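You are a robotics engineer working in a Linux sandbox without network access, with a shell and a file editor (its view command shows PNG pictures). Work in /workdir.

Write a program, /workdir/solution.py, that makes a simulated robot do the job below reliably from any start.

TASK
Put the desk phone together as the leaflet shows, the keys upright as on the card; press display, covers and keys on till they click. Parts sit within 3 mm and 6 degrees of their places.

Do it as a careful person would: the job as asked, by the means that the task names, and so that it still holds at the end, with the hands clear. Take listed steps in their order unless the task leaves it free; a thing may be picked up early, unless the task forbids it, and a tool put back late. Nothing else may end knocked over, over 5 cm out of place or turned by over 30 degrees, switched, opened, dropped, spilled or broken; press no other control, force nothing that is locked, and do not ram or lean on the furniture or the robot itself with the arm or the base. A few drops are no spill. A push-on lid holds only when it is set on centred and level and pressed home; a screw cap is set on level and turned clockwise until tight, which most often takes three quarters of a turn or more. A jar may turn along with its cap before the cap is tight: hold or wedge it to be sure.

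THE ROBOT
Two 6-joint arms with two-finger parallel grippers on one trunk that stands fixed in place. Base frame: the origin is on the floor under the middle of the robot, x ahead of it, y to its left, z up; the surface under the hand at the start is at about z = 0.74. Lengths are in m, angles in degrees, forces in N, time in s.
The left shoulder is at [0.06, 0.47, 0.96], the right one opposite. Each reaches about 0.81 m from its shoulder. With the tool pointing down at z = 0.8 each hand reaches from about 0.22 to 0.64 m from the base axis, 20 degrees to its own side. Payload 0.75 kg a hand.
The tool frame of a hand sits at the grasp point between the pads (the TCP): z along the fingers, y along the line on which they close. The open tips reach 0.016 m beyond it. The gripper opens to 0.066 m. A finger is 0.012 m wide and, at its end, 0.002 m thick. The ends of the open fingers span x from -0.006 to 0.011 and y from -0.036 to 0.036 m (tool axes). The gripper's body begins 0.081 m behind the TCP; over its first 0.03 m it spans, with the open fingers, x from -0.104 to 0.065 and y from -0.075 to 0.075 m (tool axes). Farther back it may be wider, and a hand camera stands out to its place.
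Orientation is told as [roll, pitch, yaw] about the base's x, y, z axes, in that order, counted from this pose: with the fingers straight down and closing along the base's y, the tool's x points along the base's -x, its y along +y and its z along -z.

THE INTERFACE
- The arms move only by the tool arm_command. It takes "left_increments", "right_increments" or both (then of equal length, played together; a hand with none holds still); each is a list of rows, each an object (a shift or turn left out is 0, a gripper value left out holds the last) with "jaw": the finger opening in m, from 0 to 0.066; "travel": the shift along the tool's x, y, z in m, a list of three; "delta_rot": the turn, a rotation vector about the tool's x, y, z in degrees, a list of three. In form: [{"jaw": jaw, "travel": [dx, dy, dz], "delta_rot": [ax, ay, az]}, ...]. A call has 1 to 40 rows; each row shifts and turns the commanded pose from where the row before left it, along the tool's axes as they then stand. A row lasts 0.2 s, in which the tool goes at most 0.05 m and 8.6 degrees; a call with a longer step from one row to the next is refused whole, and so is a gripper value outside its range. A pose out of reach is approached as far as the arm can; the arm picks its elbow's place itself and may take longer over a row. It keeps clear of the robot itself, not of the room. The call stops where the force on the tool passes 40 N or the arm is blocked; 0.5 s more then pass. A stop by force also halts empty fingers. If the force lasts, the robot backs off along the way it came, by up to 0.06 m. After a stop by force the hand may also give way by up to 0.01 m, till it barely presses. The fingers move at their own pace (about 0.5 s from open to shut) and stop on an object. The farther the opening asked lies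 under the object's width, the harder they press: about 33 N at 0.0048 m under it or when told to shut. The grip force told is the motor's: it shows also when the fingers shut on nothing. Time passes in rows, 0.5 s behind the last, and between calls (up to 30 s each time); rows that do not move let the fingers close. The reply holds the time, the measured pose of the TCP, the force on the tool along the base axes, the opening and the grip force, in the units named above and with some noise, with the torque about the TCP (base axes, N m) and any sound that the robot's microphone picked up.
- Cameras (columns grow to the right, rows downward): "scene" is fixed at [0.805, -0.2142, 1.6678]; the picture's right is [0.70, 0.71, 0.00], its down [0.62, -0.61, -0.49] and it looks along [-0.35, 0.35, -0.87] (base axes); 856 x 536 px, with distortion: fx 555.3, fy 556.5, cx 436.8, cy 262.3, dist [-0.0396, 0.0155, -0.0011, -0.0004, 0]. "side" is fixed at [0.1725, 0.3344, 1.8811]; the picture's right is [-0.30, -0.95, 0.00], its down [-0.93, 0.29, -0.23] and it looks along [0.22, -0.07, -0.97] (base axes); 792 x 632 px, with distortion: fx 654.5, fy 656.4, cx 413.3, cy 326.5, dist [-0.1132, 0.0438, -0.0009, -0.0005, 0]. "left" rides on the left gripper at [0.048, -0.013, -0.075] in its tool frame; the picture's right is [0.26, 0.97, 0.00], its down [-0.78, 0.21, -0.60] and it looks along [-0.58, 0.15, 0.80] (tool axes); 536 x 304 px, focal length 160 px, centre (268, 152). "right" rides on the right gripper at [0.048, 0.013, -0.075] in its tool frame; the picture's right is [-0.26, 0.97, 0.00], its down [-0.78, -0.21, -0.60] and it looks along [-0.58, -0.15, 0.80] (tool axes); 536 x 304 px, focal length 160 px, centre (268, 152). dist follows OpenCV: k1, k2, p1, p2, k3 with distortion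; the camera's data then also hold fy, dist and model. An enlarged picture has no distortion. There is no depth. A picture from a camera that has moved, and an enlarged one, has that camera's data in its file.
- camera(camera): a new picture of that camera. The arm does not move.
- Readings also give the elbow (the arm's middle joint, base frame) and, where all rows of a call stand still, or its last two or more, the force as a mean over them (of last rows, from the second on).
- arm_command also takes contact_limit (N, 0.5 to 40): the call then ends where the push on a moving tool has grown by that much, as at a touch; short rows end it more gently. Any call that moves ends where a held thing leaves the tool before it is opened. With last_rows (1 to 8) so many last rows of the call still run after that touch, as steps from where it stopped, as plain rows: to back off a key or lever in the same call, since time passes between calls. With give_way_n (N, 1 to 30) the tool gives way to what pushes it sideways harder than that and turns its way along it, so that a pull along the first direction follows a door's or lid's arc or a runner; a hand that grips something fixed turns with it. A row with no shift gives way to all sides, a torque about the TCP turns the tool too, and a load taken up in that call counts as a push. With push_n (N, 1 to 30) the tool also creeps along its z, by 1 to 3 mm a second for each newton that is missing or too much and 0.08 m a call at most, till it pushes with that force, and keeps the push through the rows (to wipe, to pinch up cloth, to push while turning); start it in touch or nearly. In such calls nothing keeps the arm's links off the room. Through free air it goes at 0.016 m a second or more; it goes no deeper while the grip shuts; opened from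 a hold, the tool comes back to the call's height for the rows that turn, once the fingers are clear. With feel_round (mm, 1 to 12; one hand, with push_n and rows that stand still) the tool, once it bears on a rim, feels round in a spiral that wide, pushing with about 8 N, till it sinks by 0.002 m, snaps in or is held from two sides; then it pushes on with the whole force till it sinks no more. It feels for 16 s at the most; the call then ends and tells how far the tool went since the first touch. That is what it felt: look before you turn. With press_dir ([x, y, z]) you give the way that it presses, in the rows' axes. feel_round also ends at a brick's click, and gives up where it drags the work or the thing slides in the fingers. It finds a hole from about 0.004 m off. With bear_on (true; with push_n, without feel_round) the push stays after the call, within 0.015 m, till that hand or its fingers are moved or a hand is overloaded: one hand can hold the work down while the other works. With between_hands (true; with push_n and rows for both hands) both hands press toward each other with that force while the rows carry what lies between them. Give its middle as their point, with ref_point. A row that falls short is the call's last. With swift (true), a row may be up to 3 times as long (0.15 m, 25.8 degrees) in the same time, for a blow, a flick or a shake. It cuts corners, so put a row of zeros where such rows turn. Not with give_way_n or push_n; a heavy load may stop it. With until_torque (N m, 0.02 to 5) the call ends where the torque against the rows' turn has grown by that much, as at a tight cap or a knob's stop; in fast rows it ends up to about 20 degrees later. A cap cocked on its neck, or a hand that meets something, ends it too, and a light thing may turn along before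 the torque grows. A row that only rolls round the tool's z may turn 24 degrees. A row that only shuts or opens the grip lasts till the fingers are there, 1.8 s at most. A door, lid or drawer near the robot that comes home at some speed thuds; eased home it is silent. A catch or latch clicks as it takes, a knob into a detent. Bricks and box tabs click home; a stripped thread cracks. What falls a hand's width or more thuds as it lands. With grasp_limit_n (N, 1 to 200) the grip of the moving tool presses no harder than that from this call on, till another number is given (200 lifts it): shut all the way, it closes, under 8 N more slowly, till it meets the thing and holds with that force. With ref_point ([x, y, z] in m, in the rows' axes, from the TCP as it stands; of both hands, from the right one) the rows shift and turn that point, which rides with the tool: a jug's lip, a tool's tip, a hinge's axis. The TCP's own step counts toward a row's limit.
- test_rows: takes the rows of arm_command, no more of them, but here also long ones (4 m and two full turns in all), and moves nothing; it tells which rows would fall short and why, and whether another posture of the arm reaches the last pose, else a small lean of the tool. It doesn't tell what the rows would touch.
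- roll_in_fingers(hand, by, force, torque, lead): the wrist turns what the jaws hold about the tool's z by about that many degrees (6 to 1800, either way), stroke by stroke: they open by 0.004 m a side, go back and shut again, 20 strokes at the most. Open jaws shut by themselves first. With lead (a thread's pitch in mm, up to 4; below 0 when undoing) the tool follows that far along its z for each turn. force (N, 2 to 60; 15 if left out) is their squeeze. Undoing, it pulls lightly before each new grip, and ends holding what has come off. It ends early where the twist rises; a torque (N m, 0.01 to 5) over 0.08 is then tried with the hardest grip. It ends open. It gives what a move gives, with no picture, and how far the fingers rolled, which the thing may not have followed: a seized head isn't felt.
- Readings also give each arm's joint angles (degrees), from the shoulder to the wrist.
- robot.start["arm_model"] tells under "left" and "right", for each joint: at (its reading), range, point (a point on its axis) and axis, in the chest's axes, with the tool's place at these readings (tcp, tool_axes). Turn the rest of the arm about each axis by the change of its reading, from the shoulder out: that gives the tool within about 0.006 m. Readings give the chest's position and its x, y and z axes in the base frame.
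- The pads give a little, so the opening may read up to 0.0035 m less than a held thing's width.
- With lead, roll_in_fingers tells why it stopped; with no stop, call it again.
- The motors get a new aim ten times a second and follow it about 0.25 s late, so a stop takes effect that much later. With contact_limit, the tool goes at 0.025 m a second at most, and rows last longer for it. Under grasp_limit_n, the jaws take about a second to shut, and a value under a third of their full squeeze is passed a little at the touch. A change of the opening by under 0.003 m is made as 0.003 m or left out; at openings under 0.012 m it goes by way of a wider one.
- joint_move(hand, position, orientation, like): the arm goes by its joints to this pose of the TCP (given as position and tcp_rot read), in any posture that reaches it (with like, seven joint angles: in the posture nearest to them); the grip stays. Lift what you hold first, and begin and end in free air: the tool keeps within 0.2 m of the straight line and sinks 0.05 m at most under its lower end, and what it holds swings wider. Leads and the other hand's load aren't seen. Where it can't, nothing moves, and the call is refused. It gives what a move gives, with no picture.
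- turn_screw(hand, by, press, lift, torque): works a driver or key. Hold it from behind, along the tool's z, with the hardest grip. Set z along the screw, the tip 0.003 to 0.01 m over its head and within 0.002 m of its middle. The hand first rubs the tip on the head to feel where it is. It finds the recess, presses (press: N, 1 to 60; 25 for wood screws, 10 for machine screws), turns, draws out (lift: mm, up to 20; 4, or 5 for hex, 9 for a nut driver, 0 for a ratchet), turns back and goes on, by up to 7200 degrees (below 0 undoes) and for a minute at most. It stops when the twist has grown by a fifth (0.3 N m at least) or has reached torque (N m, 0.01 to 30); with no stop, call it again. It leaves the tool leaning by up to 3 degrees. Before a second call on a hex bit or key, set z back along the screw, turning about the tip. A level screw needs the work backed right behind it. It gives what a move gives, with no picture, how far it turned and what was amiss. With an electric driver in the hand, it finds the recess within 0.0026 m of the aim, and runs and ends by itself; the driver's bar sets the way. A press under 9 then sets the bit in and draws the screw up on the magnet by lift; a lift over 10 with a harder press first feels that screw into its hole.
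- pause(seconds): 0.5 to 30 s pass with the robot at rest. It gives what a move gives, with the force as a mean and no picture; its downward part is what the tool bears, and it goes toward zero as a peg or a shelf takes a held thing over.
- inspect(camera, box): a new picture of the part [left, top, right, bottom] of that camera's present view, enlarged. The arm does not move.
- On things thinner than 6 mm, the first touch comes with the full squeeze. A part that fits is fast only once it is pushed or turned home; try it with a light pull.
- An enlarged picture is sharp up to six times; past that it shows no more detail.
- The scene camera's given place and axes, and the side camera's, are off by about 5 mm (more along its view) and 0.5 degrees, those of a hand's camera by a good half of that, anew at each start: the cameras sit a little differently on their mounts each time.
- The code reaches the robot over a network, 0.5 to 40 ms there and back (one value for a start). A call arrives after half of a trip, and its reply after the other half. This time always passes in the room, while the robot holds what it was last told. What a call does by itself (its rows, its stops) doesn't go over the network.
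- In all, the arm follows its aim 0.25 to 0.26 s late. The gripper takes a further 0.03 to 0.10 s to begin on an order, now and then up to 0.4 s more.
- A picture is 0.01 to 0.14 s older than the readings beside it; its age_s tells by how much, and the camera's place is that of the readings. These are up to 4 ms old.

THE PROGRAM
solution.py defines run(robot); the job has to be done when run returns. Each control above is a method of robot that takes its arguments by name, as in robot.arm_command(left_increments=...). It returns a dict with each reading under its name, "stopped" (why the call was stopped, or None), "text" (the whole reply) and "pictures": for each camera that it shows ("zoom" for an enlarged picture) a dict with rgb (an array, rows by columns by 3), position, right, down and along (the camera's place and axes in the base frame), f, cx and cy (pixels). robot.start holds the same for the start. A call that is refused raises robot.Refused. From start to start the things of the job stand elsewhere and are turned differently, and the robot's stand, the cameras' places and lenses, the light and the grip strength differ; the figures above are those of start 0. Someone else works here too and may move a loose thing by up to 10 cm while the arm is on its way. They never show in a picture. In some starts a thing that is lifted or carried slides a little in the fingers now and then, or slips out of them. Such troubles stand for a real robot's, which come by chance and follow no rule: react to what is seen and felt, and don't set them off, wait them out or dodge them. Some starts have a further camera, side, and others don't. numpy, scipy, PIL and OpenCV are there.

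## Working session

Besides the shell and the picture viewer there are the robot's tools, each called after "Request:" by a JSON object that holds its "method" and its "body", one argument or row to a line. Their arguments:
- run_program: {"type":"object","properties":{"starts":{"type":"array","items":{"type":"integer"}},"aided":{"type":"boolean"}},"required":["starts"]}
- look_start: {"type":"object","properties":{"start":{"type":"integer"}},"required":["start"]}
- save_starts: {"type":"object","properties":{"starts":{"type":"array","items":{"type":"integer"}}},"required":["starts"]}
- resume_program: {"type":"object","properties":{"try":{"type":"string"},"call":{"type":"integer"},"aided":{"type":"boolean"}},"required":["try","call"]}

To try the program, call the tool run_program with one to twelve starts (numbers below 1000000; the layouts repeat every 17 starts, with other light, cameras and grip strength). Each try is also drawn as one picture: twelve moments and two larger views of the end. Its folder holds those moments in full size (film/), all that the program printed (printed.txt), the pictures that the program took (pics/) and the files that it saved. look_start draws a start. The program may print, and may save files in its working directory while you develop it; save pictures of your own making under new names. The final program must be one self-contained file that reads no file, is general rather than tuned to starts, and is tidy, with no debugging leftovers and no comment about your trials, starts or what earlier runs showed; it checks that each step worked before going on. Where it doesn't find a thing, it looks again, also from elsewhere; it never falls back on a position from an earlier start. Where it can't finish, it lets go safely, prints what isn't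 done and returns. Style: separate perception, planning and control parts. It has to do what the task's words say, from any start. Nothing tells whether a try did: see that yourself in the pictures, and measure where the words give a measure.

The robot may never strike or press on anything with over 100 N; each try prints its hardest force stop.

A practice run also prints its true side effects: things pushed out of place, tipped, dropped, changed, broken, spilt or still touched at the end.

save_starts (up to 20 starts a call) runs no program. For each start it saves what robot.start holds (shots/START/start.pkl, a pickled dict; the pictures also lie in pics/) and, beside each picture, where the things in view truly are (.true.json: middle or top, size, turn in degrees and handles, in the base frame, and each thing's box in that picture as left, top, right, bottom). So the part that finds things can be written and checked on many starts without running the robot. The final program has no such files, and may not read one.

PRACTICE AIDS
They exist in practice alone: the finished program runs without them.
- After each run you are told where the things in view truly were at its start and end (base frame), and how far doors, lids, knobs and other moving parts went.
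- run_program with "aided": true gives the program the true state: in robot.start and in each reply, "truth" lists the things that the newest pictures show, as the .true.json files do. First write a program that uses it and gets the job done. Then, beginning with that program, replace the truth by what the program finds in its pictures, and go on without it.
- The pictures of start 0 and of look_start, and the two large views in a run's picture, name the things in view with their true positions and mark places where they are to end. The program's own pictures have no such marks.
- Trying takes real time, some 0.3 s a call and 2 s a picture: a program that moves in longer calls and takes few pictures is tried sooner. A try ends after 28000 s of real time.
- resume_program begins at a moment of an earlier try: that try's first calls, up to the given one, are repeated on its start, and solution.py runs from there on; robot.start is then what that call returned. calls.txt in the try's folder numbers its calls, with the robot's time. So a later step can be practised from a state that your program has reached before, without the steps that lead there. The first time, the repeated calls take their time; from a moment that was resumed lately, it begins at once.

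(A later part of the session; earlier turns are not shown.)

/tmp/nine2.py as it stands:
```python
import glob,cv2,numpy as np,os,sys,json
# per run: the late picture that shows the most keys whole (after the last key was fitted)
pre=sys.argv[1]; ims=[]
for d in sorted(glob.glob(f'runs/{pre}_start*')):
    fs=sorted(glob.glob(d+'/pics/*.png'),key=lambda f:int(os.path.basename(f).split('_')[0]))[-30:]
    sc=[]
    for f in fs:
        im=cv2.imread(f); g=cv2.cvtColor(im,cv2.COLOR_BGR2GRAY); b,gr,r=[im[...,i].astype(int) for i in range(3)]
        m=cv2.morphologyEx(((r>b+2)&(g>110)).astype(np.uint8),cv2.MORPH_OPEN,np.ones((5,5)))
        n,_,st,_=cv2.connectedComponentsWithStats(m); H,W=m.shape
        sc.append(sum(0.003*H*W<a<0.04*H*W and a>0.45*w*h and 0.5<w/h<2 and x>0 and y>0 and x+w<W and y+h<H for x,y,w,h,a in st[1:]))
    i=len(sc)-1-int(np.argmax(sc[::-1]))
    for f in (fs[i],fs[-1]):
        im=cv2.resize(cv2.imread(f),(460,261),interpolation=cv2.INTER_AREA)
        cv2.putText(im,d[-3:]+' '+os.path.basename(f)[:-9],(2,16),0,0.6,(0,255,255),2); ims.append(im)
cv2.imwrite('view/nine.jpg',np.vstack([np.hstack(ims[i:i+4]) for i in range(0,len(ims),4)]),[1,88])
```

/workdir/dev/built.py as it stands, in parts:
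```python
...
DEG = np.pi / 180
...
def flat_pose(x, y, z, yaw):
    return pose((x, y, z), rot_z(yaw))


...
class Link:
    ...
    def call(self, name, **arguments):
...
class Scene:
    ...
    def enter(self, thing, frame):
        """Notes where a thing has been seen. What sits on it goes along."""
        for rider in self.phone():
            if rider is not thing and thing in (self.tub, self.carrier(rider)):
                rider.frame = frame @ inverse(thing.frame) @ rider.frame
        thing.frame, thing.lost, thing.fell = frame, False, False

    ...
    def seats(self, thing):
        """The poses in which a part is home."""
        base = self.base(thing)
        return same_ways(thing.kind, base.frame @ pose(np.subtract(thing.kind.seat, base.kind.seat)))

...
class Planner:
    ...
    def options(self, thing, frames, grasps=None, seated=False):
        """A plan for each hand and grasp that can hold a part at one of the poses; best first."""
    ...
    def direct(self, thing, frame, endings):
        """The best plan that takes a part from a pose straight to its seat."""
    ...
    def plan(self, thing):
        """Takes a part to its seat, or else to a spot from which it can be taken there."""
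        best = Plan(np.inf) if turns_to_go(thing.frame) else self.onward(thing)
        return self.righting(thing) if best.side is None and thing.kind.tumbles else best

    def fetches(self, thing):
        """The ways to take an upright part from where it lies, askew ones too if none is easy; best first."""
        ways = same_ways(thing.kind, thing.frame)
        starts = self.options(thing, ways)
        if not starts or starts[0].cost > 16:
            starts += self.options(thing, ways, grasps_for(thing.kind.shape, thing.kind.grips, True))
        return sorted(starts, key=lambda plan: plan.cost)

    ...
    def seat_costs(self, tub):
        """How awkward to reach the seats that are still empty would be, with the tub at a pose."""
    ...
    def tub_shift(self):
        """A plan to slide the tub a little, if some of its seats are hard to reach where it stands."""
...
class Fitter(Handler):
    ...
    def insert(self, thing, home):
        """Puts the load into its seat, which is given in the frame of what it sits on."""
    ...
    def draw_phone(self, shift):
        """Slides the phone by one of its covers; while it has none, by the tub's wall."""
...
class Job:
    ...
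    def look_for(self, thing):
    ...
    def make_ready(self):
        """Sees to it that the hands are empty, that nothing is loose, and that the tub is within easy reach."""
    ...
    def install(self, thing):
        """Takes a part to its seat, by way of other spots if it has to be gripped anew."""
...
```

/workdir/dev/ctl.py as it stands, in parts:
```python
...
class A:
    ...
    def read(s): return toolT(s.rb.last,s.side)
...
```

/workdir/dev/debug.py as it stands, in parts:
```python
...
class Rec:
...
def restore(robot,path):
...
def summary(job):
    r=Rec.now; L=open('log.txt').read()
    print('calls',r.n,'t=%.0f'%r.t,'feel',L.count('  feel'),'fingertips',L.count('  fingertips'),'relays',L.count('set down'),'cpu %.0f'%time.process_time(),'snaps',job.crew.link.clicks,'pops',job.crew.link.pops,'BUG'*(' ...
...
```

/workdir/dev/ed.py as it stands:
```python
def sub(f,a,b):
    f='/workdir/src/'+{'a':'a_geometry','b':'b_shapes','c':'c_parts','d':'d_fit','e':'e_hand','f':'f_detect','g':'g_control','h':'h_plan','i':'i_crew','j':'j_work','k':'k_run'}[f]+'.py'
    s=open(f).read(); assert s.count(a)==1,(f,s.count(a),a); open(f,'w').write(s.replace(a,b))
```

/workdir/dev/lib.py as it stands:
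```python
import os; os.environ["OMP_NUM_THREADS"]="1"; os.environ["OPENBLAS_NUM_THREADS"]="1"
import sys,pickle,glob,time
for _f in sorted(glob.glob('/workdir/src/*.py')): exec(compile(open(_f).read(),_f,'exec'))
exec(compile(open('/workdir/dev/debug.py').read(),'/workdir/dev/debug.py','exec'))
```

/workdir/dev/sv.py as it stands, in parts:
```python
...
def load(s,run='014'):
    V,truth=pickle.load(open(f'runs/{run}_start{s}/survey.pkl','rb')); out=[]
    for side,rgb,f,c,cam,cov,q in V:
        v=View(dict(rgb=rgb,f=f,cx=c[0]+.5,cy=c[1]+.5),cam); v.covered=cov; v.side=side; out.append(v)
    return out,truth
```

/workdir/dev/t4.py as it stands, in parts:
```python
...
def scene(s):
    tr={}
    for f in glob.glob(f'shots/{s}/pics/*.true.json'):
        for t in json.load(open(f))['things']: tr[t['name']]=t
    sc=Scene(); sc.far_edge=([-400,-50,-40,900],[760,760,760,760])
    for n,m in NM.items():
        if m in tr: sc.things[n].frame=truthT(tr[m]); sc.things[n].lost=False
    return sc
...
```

View /workdir/view/nine.jpg

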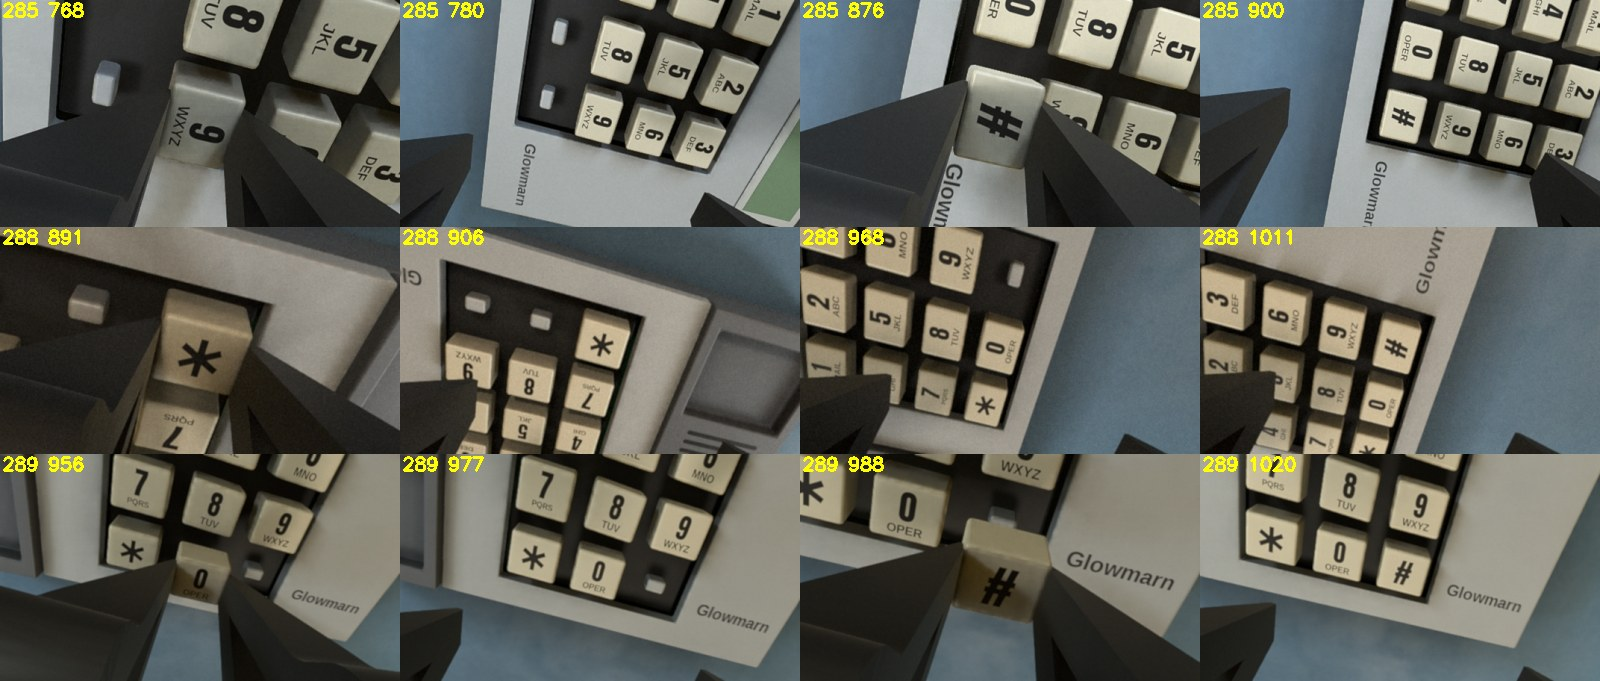

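Request:
{"method": "run_program", "body": {
  "starts": [293,294,295,296,298,299,303]
}}

```text
start 293: the program ran to its end; ended at 1193 s after 906 calls; force stops 0; side effects: none; picture: runs/060_start293/film.png
truly, at the start (base frame, m): phone tub middle [0.436, 0.286, 0.752], turned 2.0 degrees; circuit board middle [0.337, 0.49, 0.751], turned -97.0 degrees; phone speaker middle [0.283, 0.33, 0.748], turned 14.0 degrees; hook plunger middle [0.264, 0.248, 0.757], turned 64.0 degrees; spare handset middle [0.571, 0.003, 0.758], turned -4.0 degrees; phone display middle [0.271, 0.148, 0.75], turned -96.0 degrees; cradle cover middle [0.339, 0.711, 0.749], turned 173.0 degrees; keypad cover middle [0.562, 0.583, 0.746], turned 0.0 degrees; eight keycap middle [0.51, -0.03, 0.747], turned 26.0 degrees; star keycap middle [0.511, 0.435, 0.747], turned -4.0 degrees; three keycap middle [0.44, 0.049, 0.747], turned -78.0 degrees; five keycap middle [0.305, -0.015, 0.747], turned -144.0 degrees; pound keycap middle [0.493, 0.12, 0.747], turned -21.0 degrees; one keycap middle [0.592, 0.154, 0.747], turned -132.0 degrees; seven keycap middle [0.438, -0.004, 0.747], turned 178.0 degrees; zero keycap middle [0.617, 0.297, 0.747], turned 47.0 degrees
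truly, at the end (base frame, m): phone tub middle [0.432, 0.296, 0.752], turned 3.0 degrees; circuit board middle [0.461, 0.297, 0.76], turned 3.0 degrees; phone speaker middle [0.358, 0.264, 0.754], turned 48.0 degrees; hook plunger middle [0.355, 0.312, 0.763], turned 3.0 degrees; spare handset middle [0.356, 0.293, 0.787], turned 3.0 degrees; phone display middle [0.458, 0.352, 0.761], turned -177.0 degrees; cradle cover middle [0.356, 0.292, 0.768], turned 3.0 degrees; keypad cover middle [0.461, 0.298, 0.766], turned 3.0 degrees; eight keycap middle [0.452, 0.253, 0.772], turned 4.0 degrees; star keycap middle [0.427, 0.229, 0.772], turned 3.0 degrees; three keycap middle [0.475, 0.301, 0.772], turned 3.0 degrees; five keycap middle [0.45, 0.276, 0.772], turned 3.0 degrees; pound keycap middle [0.479, 0.232, 0.772], turned 3.0 degrees; one keycap middle [0.423, 0.298, 0.772], turned 2.0 degrees; seven keycap middle [0.426, 0.252, 0.772], turned 3.0 degrees; zero keycap middle [0.453, 0.23, 0.772], turned 3.0 degrees
The phone is put together.

start 294: the program ran to its end; ended at 1222 s after 942 calls; force stops 0; side effects: none; picture: runs/060_start294/film.png
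truly, at the start (base frame, m): phone tub middle [0.428, 0.218, 0.752], turned -87.0 degrees; circuit board middle [0.356, 0.427, 0.751], turned -90.0 degrees; phone speaker middle [0.351, 0.046, 0.748], turned -75.0 degrees; hook plunger middle [0.272, 0.29, 0.757], turned 169.0 degrees; spare handset middle [0.447, -0.251, 0.758], turned -166.0 degrees; phone display middle [0.291, 0.119, 0.75], turned -89.0 degrees; cradle cover middle [0.415, 0.662, 0.749], turned 160.0 degrees; keypad cover middle [0.574, 0.563, 0.746], turned -178.0 degrees; eight keycap middle [0.292, 0.044, 0.747], turned -75.0 degrees; star keycap middle [0.291, 0.234, 0.747], turned -159.0 degrees; three keycap middle [0.645, 0.099, 0.747], turned 172.0 degrees; five keycap middle [0.492, 0.369, 0.747], turned -158.0 degrees; pound keycap middle [0.241, 0.235, 0.747], turned -80.0 degrees; one keycap middle [0.586, 0.166, 0.747], turned 120.0 degrees; seven keycap middle [0.257, -0.118, 0.747], turned 138.0 degrees; zero keycap middle [0.551, 0.062, 0.747], turned 169.0 degrees
truly, at the end (base frame, m): phone tub middle [0.44, 0.233, 0.752], turned -87.0 degrees; circuit board middle [0.442, 0.204, 0.76], turned -87.0 degrees; phone speaker middle [0.408, 0.308, 0.754], turned 111.0 degrees; hook plunger middle [0.456, 0.31, 0.763], turned 93.0 degrees; spare handset middle [0.436, 0.308, 0.787], turned -87.0 degrees; phone display middle [0.497, 0.207, 0.761], turned 92.0 degrees; cradle cover middle [0.436, 0.309, 0.768], turned -87.0 degrees; keypad cover middle [0.441, 0.204, 0.766], turned -87.0 degrees; eight keycap middle [0.398, 0.214, 0.772], turned -87.0 degrees; star keycap middle [0.373, 0.238, 0.772], turned -87.0 degrees; three keycap middle [0.445, 0.19, 0.772], turned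 -87.0 degrees; five keycap middle [0.421, 0.215, 0.772], turned -87.0 degrees; pound keycap middle [0.376, 0.187, 0.772], turned -87.0 degrees; one keycap middle [0.442, 0.242, 0.772], turned -87.0 degrees; seven keycap middle [0.396, 0.24, 0.772], turned -87.0 degrees; zero keycap middle [0.375, 0.212, 0.772], turned -86.0 degrees
The phone is put together.

start 295: the program ran to its end; ended at 1375 s after 1037 calls; force stops 0; side effects: none; picture: runs/060_start295/film.png
truly, at the start (base frame, m): phone tub middle [0.465, 0.248, 0.752], turned 0.0 degrees; circuit board middle [0.327, 0.475, 0.751], turned -92.0 degrees; phone speaker middle [0.314, 0.351, 0.748], turned -48.0 degrees; hook plunger middle [0.328, 0.19, 0.757], turned -147.0 degrees; spare handset middle [0.297, -0.173, 0.758], turned 18.0 degrees; phone display middle [0.423, -0.093, 0.75], turned 180.0 degrees; cradle cover middle [0.367, 0.685, 0.749], turned 179.0 degrees; keypad cover middle [0.57, 0.51, 0.746], turned 4.0 degrees; eight keycap middle [0.502, -0.004, 0.747], turned 13.0 degrees; star keycap middle [0.313, 0.125, 0.747], turned 72.0 degrees; three keycap middle [0.381, -0.215, 0.747], turned 130.0 degrees; five keycap middle [0.628, 0.259, 0.747], turned 98.0 degrees; pound keycap middle [0.288, -0.057, 0.747], turned 176.0 degrees; one keycap middle [0.627, -0.017, 0.747], turned -81.0 degrees; seven keycap middle [0.601, -0.141, 0.747], turned 139.0 degrees; zero keycap middle [0.555, -0.114, 0.747], turned -145.0 degrees
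truly, at the end (base frame, m): phone tub middle [0.446, 0.249, 0.752], turned -5.0 degrees; circuit board middle [0.475, 0.247, 0.76], turned -5.0 degrees; phone speaker middle [0.368, 0.227, 0.754], turned 8.0 degrees; hook plunger middle [0.372, 0.275, 0.763], turned 176.0 degrees; spare handset middle [0.37, 0.256, 0.787], turned -5.0 degrees; phone display middle [0.48, 0.301, 0.761], turned 175.0 degrees; cradle cover middle [0.37, 0.255, 0.768], turned -5.0 degrees; keypad cover middle [0.475, 0.247, 0.766], turned -5.0 degrees; eight keycap middle [0.46, 0.204, 0.772], turned -5.0 degrees; star keycap middle [0.432, 0.183, 0.772], turned -5.0 degrees; three keycap middle [0.49, 0.248, 0.772], turned -4.0 degrees; five keycap middle [0.462, 0.227, 0.772], turned -4.0 degrees; pound keycap middle [0.484, 0.179, 0.772], turned -5.0 degrees; one keycap middle [0.438, 0.252, 0.772], turned -5.0 degrees; seven keycap middle [0.434, 0.206, 0.772], turned -4.0 degrees; zero keycap middle [0.458, 0.181, 0.772], turned -6.0 degrees
The phone is put together.

start 296: the program ran to its end; ended at 1577 s after 1122 calls; force stops 0; side effects: none; picture: runs/060_start296/film.png
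truly, at the start (base frame, m): phone tub middle [0.494, 0.063, 0.752], turned -89.0 degrees; circuit board middle [0.415, 0.282, 0.751], turned -90.0 degrees; phone speaker middle [0.415, -0.089, 0.748], turned 164.0 degrees; hook plunger middle [0.357, -0.046, 0.757], turned 13.0 degrees; spare handset middle [0.48, -0.267, 0.758], turned 103.0 degrees; phone display middle [0.303, -0.085, 0.75], turned -98.0 degrees; cradle cover middle [0.367, 0.52, 0.749], turned 166.0 degrees; keypad cover middle [0.641, 0.417, 0.746], turned 169.0 degrees; eight keycap middle [0.565, -0.156, 0.747], turned 167.0 degrees; star keycap middle [0.307, -0.31, 0.747], turned -16.0 degrees; three keycap middle [0.558, -0.354, 0.747], turned 101.0 degrees; five keycap middle [0.679, 0.114, 0.747], turned 149.0 degrees; pound keycap middle [0.351, 0.004, 0.747], turned -111.0 degrees; one keycap middle [0.366, 0.056, 0.747], turned -97.0 degrees; seven keycap middle [0.314, 0.165, 0.747], turned 154.0 degrees; zero keycap middle [0.669, -0.222, 0.747], turned -109.0 degrees
truly, at the end (base frame, m): phone tub middle [0.497, 0.102, 0.752], turned -83.0 degrees; circuit board middle [0.501, 0.073, 0.76], turned -83.0 degrees; phone speaker middle [0.46, 0.174, 0.754], turned 104.0 degrees; hook plunger middle [0.507, 0.18, 0.763], turned 97.0 degrees; spare handset middle [0.488, 0.177, 0.787], turned -83.0 degrees; phone display middle [0.555, 0.079, 0.761], turned -83.0 degrees; cradle cover middle [0.488, 0.177, 0.768], turned -83.0 degrees; keypad cover middle [0.5, 0.073, 0.766], turned -83.0 degrees; eight keycap middle [0.456, 0.079, 0.772], turned -84.0 degrees; star keycap middle [0.43, 0.102, 0.772], turned -84.0 degrees; three keycap middle [0.505, 0.059, 0.772], turned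 -85.0 degrees; five keycap middle [0.479, 0.082, 0.772], turned -83.0 degrees; pound keycap middle [0.436, 0.051, 0.772], turned -86.0 degrees; one keycap middle [0.499, 0.111, 0.772], turned -83.0 degrees; seven keycap middle [0.453, 0.105, 0.772], turned -83.0 degrees; zero keycap middle [0.433, 0.077, 0.772], turned -83.0 degrees
The phone is put together.

start 298: the program ran to its end; ended at 1320 s after 984 calls; force stops 0; side effects: none; picture: runs/060_start298/film.png
truly, at the start (base frame, m): phone tub middle [0.45, 0.207, 0.752], turned -90.0 degrees; circuit board middle [0.325, 0.409, 0.751], turned -87.0 degrees; phone speaker middle [0.262, 0.201, 0.748], turned 136.0 degrees; hook plunger middle [0.304, 0.281, 0.757], turned -152.0 degrees; spare handset middle [0.606, 0.047, 0.758], turned 168.0 degrees; phone display middle [0.314, -0.19, 0.75], turned -14.0 degrees; cradle cover middle [0.291, 0.595, 0.749], turned 26.0 degrees; keypad cover middle [0.547, 0.587, 0.746], turned 157.0 degrees; eight keycap middle [0.36, -0.056, 0.747], turned -93.0 degrees; star keycap middle [0.457, -0.087, 0.747], turned -106.0 degrees; three keycap middle [0.376, 0.031, 0.747], turned 159.0 degrees; five keycap middle [0.612, 0.243, 0.747], turned -94.0 degrees; pound keycap middle [0.255, 0.026, 0.747], turned -98.0 degrees; one keycap middle [0.507, -0.104, 0.747], turned 101.0 degrees; seven keycap middle [0.366, -0.123, 0.747], turned 15.0 degrees; zero keycap middle [0.444, 0.018, 0.747], turned 138.0 degrees
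truly, at the end (base frame, m): phone tub middle [0.451, 0.208, 0.752], turned -89.0 degrees; circuit board middle [0.451, 0.18, 0.76], turned -89.0 degrees; phone speaker middle [0.421, 0.284, 0.754], turned -133.0 degrees; hook plunger middle [0.469, 0.284, 0.763], turned -89.0 degrees; spare handset middle [0.45, 0.284, 0.787], turned -89.0 degrees; phone display middle [0.506, 0.181, 0.761], turned -89.0 degrees; cradle cover middle [0.45, 0.284, 0.768], turned -89.0 degrees; keypad cover middle [0.451, 0.179, 0.766], turned -89.0 degrees; eight keycap middle [0.408, 0.191, 0.772], turned -92.0 degrees; star keycap middle [0.384, 0.217, 0.772], turned -89.0 degrees; three keycap middle [0.454, 0.166, 0.772], turned -90.0 degrees; five keycap middle [0.431, 0.192, 0.772], turned -89.0 degrees; pound keycap middle [0.385, 0.165, 0.772], turned -89.0 degrees; one keycap middle [0.453, 0.218, 0.772], turned -90.0 degrees; seven keycap middle [0.407, 0.217, 0.772], turned -89.0 degrees; zero keycap middle [0.385, 0.191, 0.772], turned -90.0 degrees
The phone is put together.

start 299: the program ran to its end; ended at 951 s after 510 calls; force stops 0; side effects: none; picture: runs/060_start299/film.png
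truly, at the start (base frame, m): phone tub middle [0.457, 0.078, 0.752], turned -94.0 degrees; circuit board middle [0.363, 0.322, 0.751], turned -93.0 degrees; phone speaker middle [0.254, 0.123, 0.748], turned -89.0 degrees; hook plunger middle [0.309, 0.053, 0.757], turned 123.0 degrees; spare handset middle [0.363, -0.288, 0.758], turned -169.0 degrees; phone display middle [0.295, -0.048, 0.75], turned 75.0 degrees; cradle cover middle [0.345, 0.537, 0.749], turned 136.0 degrees; keypad cover middle [0.589, 0.375, 0.746], turned 4.0 degrees; eight keycap middle [0.276, 0.202, 0.747], turned 175.0 degrees; star keycap middle [0.63, -0.074, 0.747], turned 166.0 degrees; three keycap middle [0.594, -0.213, 0.747], turned 1.0 degrees; five keycap middle [0.369, -0.106, 0.747], turned -92.0 degrees; pound keycap middle [0.451, -0.13, 0.747], turned 89.0 degrees; one keycap middle [0.258, -0.181, 0.747], turned -98.0 degrees; seven keycap middle [0.409, -0.074, 0.747], turned 79.0 degrees; zero keycap middle [0.571, -0.281, 0.747], turned 107.0 degrees
truly, at the end (base frame, m): phone tub middle [0.451, 0.06, 0.752], turned -94.0 degrees; circuit board middle [0.449, 0.032, 0.76], turned -94.0 degrees; phone speaker middle [0.429, 0.138, 0.754], turned -3.0 degrees; hook plunger middle [0.477, 0.134, 0.763], turned -94.0 degrees; spare handset middle [0.363, -0.288, 0.758], turned -169.0 degrees; phone display middle [0.504, 0.028, 0.761], turned 86.0 degrees; cradle cover middle [0.457, 0.136, 0.768], turned -94.0 degrees; keypad cover middle [0.589, 0.375, 0.746], turned 4.0 degrees; eight keycap middle [0.276, 0.202, 0.747], turned 175.0 degrees; star keycap middle [0.63, -0.074, 0.747], turned 166.0 degrees; three keycap middle [0.594, -0.213, 0.747], turned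 1.0 degrees; five keycap middle [0.369, -0.106, 0.747], turned -92.0 degrees; pound keycap middle [0.451, -0.13, 0.747], turned 89.0 degrees; one keycap middle [0.258, -0.181, 0.747], turned -98.0 degrees; seven keycap middle [0.409, -0.074, 0.747], turned 79.0 degrees; zero keycap middle [0.571, -0.281, 0.747], turned 107.0 degrees
Setback with the keypad cover: there is no way to take the keypad cover
Setback with the keypad cover: there is no way to take the keypad cover
Setback with the keypad cover: there is no way to take the keypad cover
Setback with the keypad cover: there is no way to take the keypad cover
Setback with the keypad cover: there is no way to take the keypad cover
Setback with the keypad cover: there is no way to take the keypad cover
Setback with the keypad cover: there is no way to take the keypad cover
Setback with the keypad cover: there is no way to take the keypad cover
Setback with the keypad cover: there is no way to take the keypad cover
Setback with the keypad cover: there is no way to take the keypad cover
Setback with the keypad cover: there is no way to take the keypad cover
Setback with the keypad cover: there is no way to take the keypad cover
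Giving up: the keypad cover could not be fitted
Not fitted: keypad cover, key 1, key 2, key 3, key 4, key 5, key 6, key 7, key 8, key 9, key *, key 0, key #, handset

start 303: the program ran to its end; ended at 1291 s after 938 calls; force stops 0; side effects: none; picture: runs/060_start303/film.png
truly, at the start (base frame, m): phone tub middle [0.495, 0.25, 0.752], turned -90.0 degrees; circuit board middle [0.388, 0.511, 0.751], turned -3.0 degrees; phone speaker middle [0.374, 0.033, 0.748], turned 143.0 degrees; hook plunger middle [0.345, 0.089, 0.757], turned -104.0 degrees; spare handset middle [0.38, -0.152, 0.758], turned 178.0 degrees; phone display middle [0.329, 0.165, 0.75], turned -131.0 degrees; cradle cover middle [0.445, 0.694, 0.749], turned 106.0 degrees; keypad cover middle [0.602, 0.513, 0.746], turned -102.0 degrees; eight keycap middle [0.442, 0.063, 0.747], turned -118.0 degrees; star keycap middle [0.662, 0.294, 0.747], turned -11.0 degrees; three keycap middle [0.505, 0.03, 0.747], turned 69.0 degrees; five keycap middle [0.409, 0.11, 0.747], turned 108.0 degrees; pound keycap middle [0.456, -0.073, 0.747], turned -83.0 degrees; one keycap middle [0.306, 0.372, 0.747], turned -162.0 degrees; seven keycap middle [0.685, 0.369, 0.747], turned 139.0 degrees; zero keycap middle [0.537, 0.091, 0.747], turned 53.0 degrees
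truly, at the end (base frame, m): phone tub middle [0.502, 0.251, 0.752], turned -89.0 degrees; circuit board middle [0.504, 0.221, 0.76], turned -89.0 degrees; phone speaker middle [0.472, 0.326, 0.754], turned -127.0 degrees; hook plunger middle [0.52, 0.327, 0.763], turned -89.0 degrees; spare handset middle [0.5, 0.326, 0.787], turned -89.0 degrees; phone display middle [0.559, 0.223, 0.761], turned 91.0 degrees; cradle cover middle [0.5, 0.327, 0.768], turned -88.0 degrees; keypad cover middle [0.503, 0.221, 0.766], turned -88.0 degrees; eight keycap middle [0.46, 0.232, 0.772], turned -89.0 degrees; star keycap middle [0.436, 0.258, 0.772], turned -89.0 degrees; three keycap middle [0.506, 0.207, 0.772], turned -90.0 degrees; five keycap middle [0.483, 0.233, 0.772], turned -89.0 degrees; pound keycap middle [0.437, 0.206, 0.772], turned -89.0 degrees; one keycap middle [0.505, 0.259, 0.772], turned -89.0 degrees; seven keycap middle [0.459, 0.258, 0.772], turned -89.0 degrees; zero keycap middle [0.437, 0.232, 0.772], turned -89.0 degrees
Setback with the key 2: the key 2 is not where it was
The phone is put together.
```

```bash
cd /workdir/dev && cat > f299.py <<'E'
from lib import *
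def one(a):
    ck,(x,y)=a
    job=restore(None,f'/workdir/runs/{ck}/ck/cradle_cover.ck'); sc,pl=job.scene,job.planner
    sc.enter(sc.tub,flat_pose(x,y,sc.tub.frame[2,3],-94*DEG)); t=sc.things['keypad cover']
    ends=pl.options(t,sc.seats(t),seated=True); p=pl.plan(t); sh=pl.tub_shift(); c=pl.seat_costs(sc.tub.frame)
    return ck,(x,y),'ends',[(e.side,round(e.cost,1)) for e in ends[:3]],'starts',[(e.side,round(e.cost,1)) for e in pl.fetches(t)[:2]],'plan',p.side,round(p.cost,1),'seatcost',c[0].round(1),c.max().round(1),'shift',sh and sh.end[:2,3].round()
from multiprocessing import Pool
for r in Pool(4).map(one,[(c,p) for c in ('053_start146','053_start129') for p in ((451,60),(451,68),(457,78),(451,52))]): print(*r)
E
timeout 60 python3 f299.py
```

```text
053_start146 (451, 60) ends [('right', np.float64(5.9)), ('right', np.float64(6.1)), ('right', np.float64(6.5))] starts [('left', np.float64(3.6)), ('left', np.float64(5.0))] plan None inf seatcost 4.3 4.3 shift None
053_start146 (451, 68) ends [('right', np.float64(6.3)), ('right', np.float64(6.7)), ('right', np.float64(6.8))] starts [('left', np.float64(3.6)), ('left', np.float64(5.0))] plan left 18.9 seatcost 4.8 4.8 shift None
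053_start146 (457, 78) ends [('left', np.float64(7.1)), ('right', np.float64(7.3)), ('left', np.float64(7.4))] starts [('left', np.float64(3.6)), ('left', np.float64(5.0))] plan left 18.5 seatcost 5.0 5.0 shift None
053_start146 (451, 52) ends [('right', np.float64(5.5)), ('right', np.float64(5.7)), ('right', np.float64(6.3))] starts [('left', np.float64(3.6)), ('left', np.float64(5.0))] plan None inf seatcost 4.0 4.0 shift None
053_start129 (451, 60) ends [('right', np.float64(5.9)), ('right', np.float64(6.2)), ('right', np.float64(6.5))] starts [('left', np.float64(3.6)), ('left', np.float64(5.0))] plan None inf seatcost 4.4 4.4 shift None
053_start129 (451, 68) ends [('right', np.float64(6.4)), ('right', np.float64(6.7)), ('right', np.float64(6.8))] starts [('left', np.float64(3.6)), ('left', np.float64(5.0))] plan left 18.9 seatcost 4.8 4.8 shift None
053_start129 (457, 78) ends [('left', np.float64(7.1)), ('right', np.float64(7.3)), ('left', np.float64(7.4))] starts [('left', np.float64(3.6)), ('left', np.float64(5.0))] plan left 18.5 seatcost 5.0 5.0 shift None
053_start129 (451, 52) ends [('right', np.float64(5.5)), ('right', np.float64(5.8)), ('right', np.float64(6.3))] starts [('left', np.float64(3.6)), ('left', np.float64(5.0))] plan None inf seatcost 4.0 4.0 shift None
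```

```bash
cd /workdir && cat > /tmp/e3.py <<'E'
import sys; sys.path.insert(0,'/workdir/dev')
from ed import sub
sub('h','''        starts = self.fetches(thing)
        for side in self.hands:
''','''        best = self.relayed(thing, endings, best)
        other_hand = [ending for ending in endings if ending.side != endings[0].side]
        return self.relayed(thing, other_hand, best) if best.side is None and other_hand else best

    def relayed(self, thing, endings, best):
        """A plan that sets a part down where one of the best endings can take it up, if that beats the given one."""
        starts = self.fetches(thing)
        for side in self.hands:
''')
E
python3 /tmp/e3.py && python3 dev/build.py && cp dev/built.py dev/built_v4.py && diff dev/built_v3.py dev/built_v4.py; cd dev && sed -i 's/((451,60),(451,68),(457,78),(451,52))/((451,60),(457,78),(451,52),(451,40))/' f299.py && timeout 60 python3 f299.py | sed 's/np.float64//g'; python3 - <<'E'
import pickle
for r in ('053_start129','053_start146'): print(r,pickle.load(open(f'/workdir/runs/{r}/ck/cradle_cover.ck','rb'))['n'])
E
```

```text
undefined set()
unused defs []
unused in edges_from {'eye'}
unused in hides {'eye'}
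lines 2707 longest 120
1671a1672,1677
>         best = self.relayed(thing, endings, best)
>         other_hand = [ending for ending in endings if ending.side != endings[0].side]
>         return self.relayed(thing, other_hand, best) if best.side is None and other_hand else best
> 
>     def relayed(self, thing, endings, best):
>         """A plan that sets a part down where one of the best endings can take it up, if that beats the given one."""
053_start146 (451, 60) ends [('right', (5.9)), ('right', (6.1)), ('right', (6.5))] starts [('left', (3.6)), ('left', (5.0))] plan left 19.4 seatcost 4.3 4.3 shift None
053_start146 (457, 78) ends [('left', (7.1)), ('right', (7.3)), ('left', (7.4))] starts [('left', (3.6)), ('left', (5.0))] plan left 18.5 seatcost 5.0 5.0 shift None
053_start146 (451, 52) ends [('right', (5.5)), ('right', (5.7)), ('right', (6.3))] starts [('left', (3.6)), ('left', (5.0))] plan left 20.5 seatcost 4.0 4.0 shift None
053_start146 (451, 40) ends [('right', (5.2)), ('right', (5.3)), ('right', (5.6))] starts [('left', (3.6)), ('left', (5.0))] plan left 21.4 seatcost 3.6 3.6 shift None
053_start129 (451, 60) ends [('right', (5.9)), ('right', (6.2)), ('right', (6.5))] starts [('left', (3.6)), ('left', (5.0))] plan left 19.5 seatcost 4.4 4.4 shift None
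053_start129 (457, 78) ends [('left', (7.1)), ('right', (7.3)), ('left', (7.4))] starts [('left', (3.6)), ('left', (5.0))] plan left 18.5 seatcost 5.0 5.0 shift None
053_start129 (451, 52) ends [('right', (5.5)), ('right', (5.8)), ('right', (6.3))] starts [('left', (3.6)), ('left', (5.0))] plan left 20.6 seatcost 4.0 4.0 shift None
053_start129 (451, 40) ends [('right', (5.2)), ('right', (5.3)), ('right', (5.7))] starts [('left', (3.6)), ('left', (5.0))] plan left 21.5 seatcost 3.7 3.7 shift None
053_start129 300
053_start146 288
```

```bash
cd /workdir && cat > solution.py <<'E'
import sys; sys.path.insert(0,'/workdir/dev')
from lib import *
def run(robot):
    job=restore(robot,'/workdir/runs/053_start146/ck/cradle_cover.ck'); scene,planner,fitter=job.scene,job.planner,job.fitter
    cover=scene.things['keypad cover']; call=job.crew.link.call; n0=Rec.now.n
    def capped(name,**k):
        if Rec.now.n>n0+190: raise RuntimeError('call budget of this test is used up')
        return call(name,**k)
    job.crew.link.call=capped
    try:
        print('tub',scene.tub.frame[:2,3].round())
        fitter.draw_phone((np.array([451.,50,0])-scene.tub.frame[:3,3])*(1,1,0)); job.look_for(scene.tub)
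        ends=planner.options(cover,scene.seats(cover),seated=True)
        print('tub',scene.tub.frame[:2,3].round(),'plan without fallback',planner.relayed(cover,ends,planner.direct(cover,cover.frame,ends)).side,'with',planner.plan(cover).side)
        for _ in range(3):
            try: job.make_ready(); job.install(cover); break
            except Trouble as t: print('trouble',t)
    except (Trouble,RuntimeError) as t: print('stopped',t)
    print('fitted',cover.fitted); summary(job)
E
```

```text
(no output)
```

Request:
{"method": "resume_program", "body": {
  "try": "053_start146",
  "call": 288,
  "aided": true
}}

```text
start 146: the program ran to its end; ended at 480 s after 85 calls; force stops 0; side effects: none; picture: runs/061_start146/film.png
truly, at the start (base frame, m): phone tub middle [0.457, 0.078, 0.752], turned -94.0 degrees; circuit board middle [0.363, 0.322, 0.751], turned -93.0 degrees; phone speaker middle [0.254, 0.123, 0.748], turned -89.0 degrees; hook plunger middle [0.309, 0.053, 0.757], turned 123.0 degrees; spare handset middle [0.363, -0.288, 0.758], turned -169.0 degrees; phone display middle [0.295, -0.048, 0.75], turned 75.0 degrees; cradle cover middle [0.345, 0.537, 0.749], turned 136.0 degrees; keypad cover middle [0.589, 0.375, 0.746], turned 4.0 degrees; eight keycap middle [0.276, 0.202, 0.747], turned 175.0 degrees; star keycap middle [0.63, -0.074, 0.747], turned 166.0 degrees; three keycap middle [0.594, -0.213, 0.747], turned 1.0 degrees; five keycap middle [0.369, -0.106, 0.747], turned -92.0 degrees; pound keycap middle [0.451, -0.13, 0.747], turned 89.0 degrees; one keycap middle [0.258, -0.181, 0.747], turned -98.0 degrees; seven keycap middle [0.409, -0.074, 0.747], turned 79.0 degrees; zero keycap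 middle [0.571, -0.281, 0.747], turned 107.0 degrees
truly, at the end (base frame, m): phone tub middle [0.455, 0.068, 0.752], turned -95.0 degrees; circuit board middle [0.453, 0.04, 0.76], turned -95.0 degrees; phone speaker middle [0.434, 0.146, 0.754], turned -4.0 degrees; hook plunger middle [0.482, 0.142, 0.763], turned -95.0 degrees; spare handset middle [0.363, -0.288, 0.758], turned -169.0 degrees; phone display middle [0.508, 0.035, 0.761], turned 86.0 degrees; cradle cover middle [0.462, 0.144, 0.768], turned -95.0 degrees; keypad cover middle [0.453, 0.039, 0.766], turned -95.0 degrees; eight keycap middle [0.276, 0.202, 0.747], turned 175.0 degrees; star keycap middle [0.63, -0.074, 0.747], turned 166.0 degrees; three keycap middle [0.594, -0.213, 0.747], turned 1.0 degrees; five keycap middle [0.369, -0.106, 0.747], turned -92.0 degrees; pound keycap middle [0.451, -0.13, 0.747], turned 89.0 degrees; one keycap middle [0.258, -0.181, 0.747], turned -98.0 degrees; seven keycap middle [0.409, -0.074, 0.747], turned 79.0 degrees; zero keycap middle [0.571, -0.281, 0.747], turned 107.0 degrees
tub [454.  78.]
tub [455.  68.] plan without fallback left with left
fitted True
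calls 373 t=480 feel 0 fingertips 2 relays 1 cpu 12 snaps 3 pops 0
```

```bash
cd /workdir && cp dev/built_v4.py solution.py && python3 -c "import solution; print(callable(solution.run))" && grep -cE "#D|note\(|open\(|/workdir|checkpoint" solution.py; python3 /tmp/nine2.py 060 2>/dev/null || true; python3 - <<'E'
import re
s=open('/tmp/nine2.py').read().replace("cv2.imwrite(","ims+=[ims[0]*0]*(-len(ims)%4)\ncv2.imwrite(")
import sys; sys.argv=['x','060']; exec(s)
E
```

```text
True
0
```

View /workdir/view/nine.jpg

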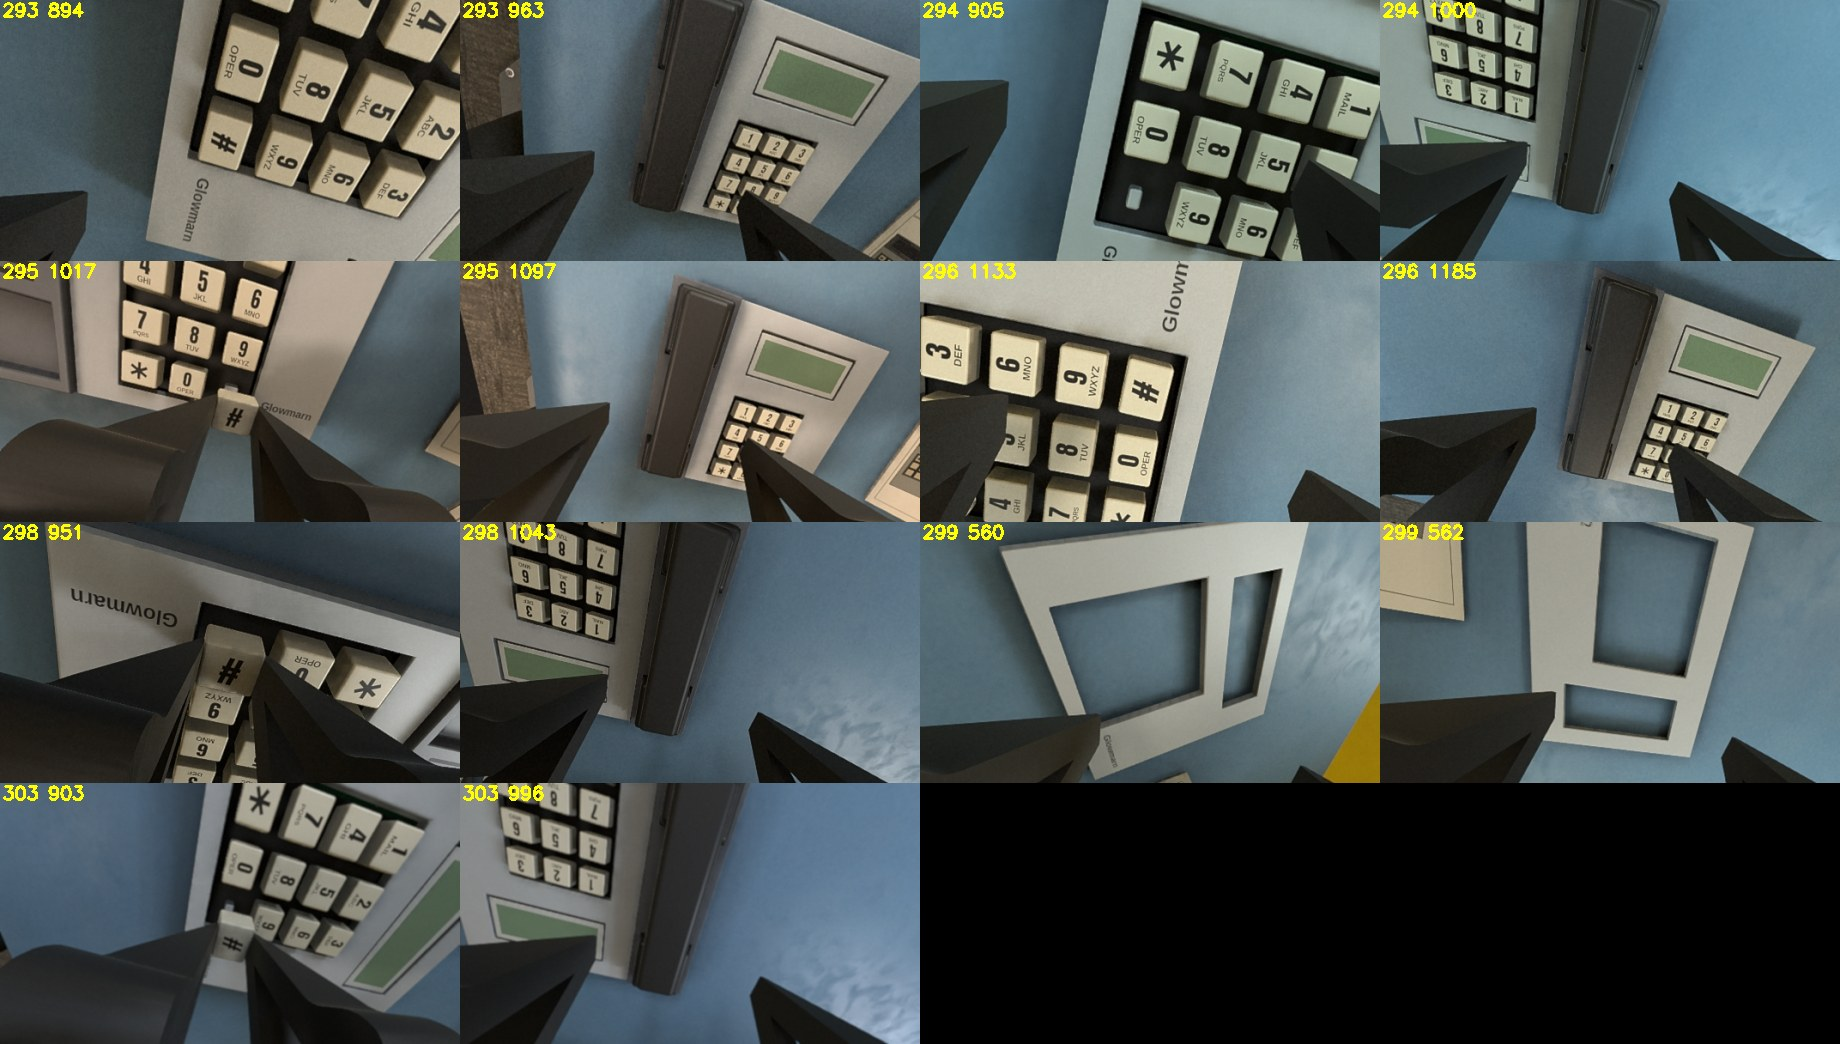

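```bash
cd /workdir && cat > solution.py <<'E'
import sys; sys.path.insert(0,'/workdir/dev')
from lib import *
def run(robot):
    job=restore(robot,'/workdir/runs/053_start146/ck/cradle_cover.ck'); scene,planner,fitter=job.scene,job.planner,job.fitter
    cover=scene.things['keypad cover']; call=job.crew.link.call; n0=Rec.now.n
    def capped(name,**k):
        if Rec.now.n>n0+170: raise RuntimeError('call budget of this test is used up')
        return call(name,**k)
    job.crew.link.call=capped
    try:
        for _ in range(3):
            if scene.tub.frame[1,3]>59:
                fitter.draw_phone(np.array([-4.,-28,0])); job.look_for(scene.tub)
        ends=planner.options(cover,scene.seats(cover),seated=True)
        print('tub',scene.tub.frame[:2,3].round(),'plan without fallback',planner.relayed(cover,ends,planner.direct(cover,cover.frame,ends)).side,'with',planner.plan(cover).side)
        for _ in range(3):
            try: job.make_ready(); job.install(cover); break
            except Trouble as t: print('trouble',t)
    except (Trouble,RuntimeError) as t: print('stopped',t)
    print('fitted',cover.fitted); summary(job)
E
```

```text
(no output)
```

Request:
{"method": "resume_program", "body": {
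  "try": "053_start146",
  "call": 288,
  "aided": true
}}

```text
start 146: the program ran to its end; ended at 520 s after 102 calls; force stops 0; side effects: none; picture: runs/062_start146/film.png
truly, at the start (base frame, m): phone tub middle [0.457, 0.078, 0.752], turned -94.0 degrees; circuit board middle [0.363, 0.322, 0.751], turned -93.0 degrees; phone speaker middle [0.254, 0.123, 0.748], turned -89.0 degrees; hook plunger middle [0.309, 0.053, 0.757], turned 123.0 degrees; spare handset middle [0.363, -0.288, 0.758], turned -169.0 degrees; phone display middle [0.295, -0.048, 0.75], turned 75.0 degrees; cradle cover middle [0.345, 0.537, 0.749], turned 136.0 degrees; keypad cover middle [0.589, 0.375, 0.746], turned 4.0 degrees; eight keycap middle [0.276, 0.202, 0.747], turned 175.0 degrees; star keycap middle [0.63, -0.074, 0.747], turned 166.0 degrees; three keycap middle [0.594, -0.213, 0.747], turned 1.0 degrees; five keycap middle [0.369, -0.106, 0.747], turned -92.0 degrees; pound keycap middle [0.451, -0.13, 0.747], turned 89.0 degrees; one keycap middle [0.258, -0.181, 0.747], turned -98.0 degrees; seven keycap middle [0.409, -0.074, 0.747], turned 79.0 degrees; zero keycap middle [0.571, -0.281, 0.747], turned 107.0 degrees
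truly, at the end (base frame, m): phone tub middle [0.456, 0.052, 0.752], turned -95.0 degrees; circuit board middle [0.454, 0.023, 0.76], turned -95.0 degrees; hook plunger middle [0.483, 0.125, 0.763], turned -95.0 degrees; spare handset middle [0.363, -0.288, 0.758], turned -169.0 degrees; phone display middle [0.509, 0.018, 0.761], turned 85.0 degrees; cradle cover middle [0.463, 0.127, 0.768], turned -95.0 degrees; keypad cover middle [0.454, 0.023, 0.766], turned -95.0 degrees; eight keycap middle [0.276, 0.202, 0.747], turned 175.0 degrees; star keycap middle [0.63, -0.074, 0.747], turned 166.0 degrees; three keycap middle [0.594, -0.213, 0.747], turned 1.0 degrees; five keycap middle [0.369, -0.106, 0.747], turned -92.0 degrees; pound keycap middle [0.451, -0.13, 0.747], turned 89.0 degrees; one keycap middle [0.258, -0.181, 0.747], turned -98.0 degrees; seven keycap middle [0.409, -0.074, 0.747], turned 79.0 degrees; zero keycap middle [0.571, -0.281, 0.747], turned 107.0 degrees; four keycap middle [0.652, 0.14, 0.747], turned 53.0 degrees
tub [455.  51.] plan without fallback None with left
fitted True
calls 390 t=520 feel 0 fingertips 3 relays 1 cpu 17 snaps 3 pops 0
```

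```bash
cd /workdir && cp dev/built_v4.py solution.py && python3 -c "import solution; print(callable(solution.run))"; diff runs/060_start303/solution.py solution.py; grep -cE "#D|note\(|open\(|/workdir|checkpoint" solution.py
```

```text
True
1671a1672,1677
>         best = self.relayed(thing, endings, best)
>         other_hand = [ending for ending in endings if ending.side != endings[0].side]
>         return self.relayed(thing, other_hand, best) if best.side is None and other_hand else best
> 
>     def relayed(self, thing, endings, best):
>         """A plan that sets a part down where one of the best endings can take it up, if that beats the given one."""
0
```

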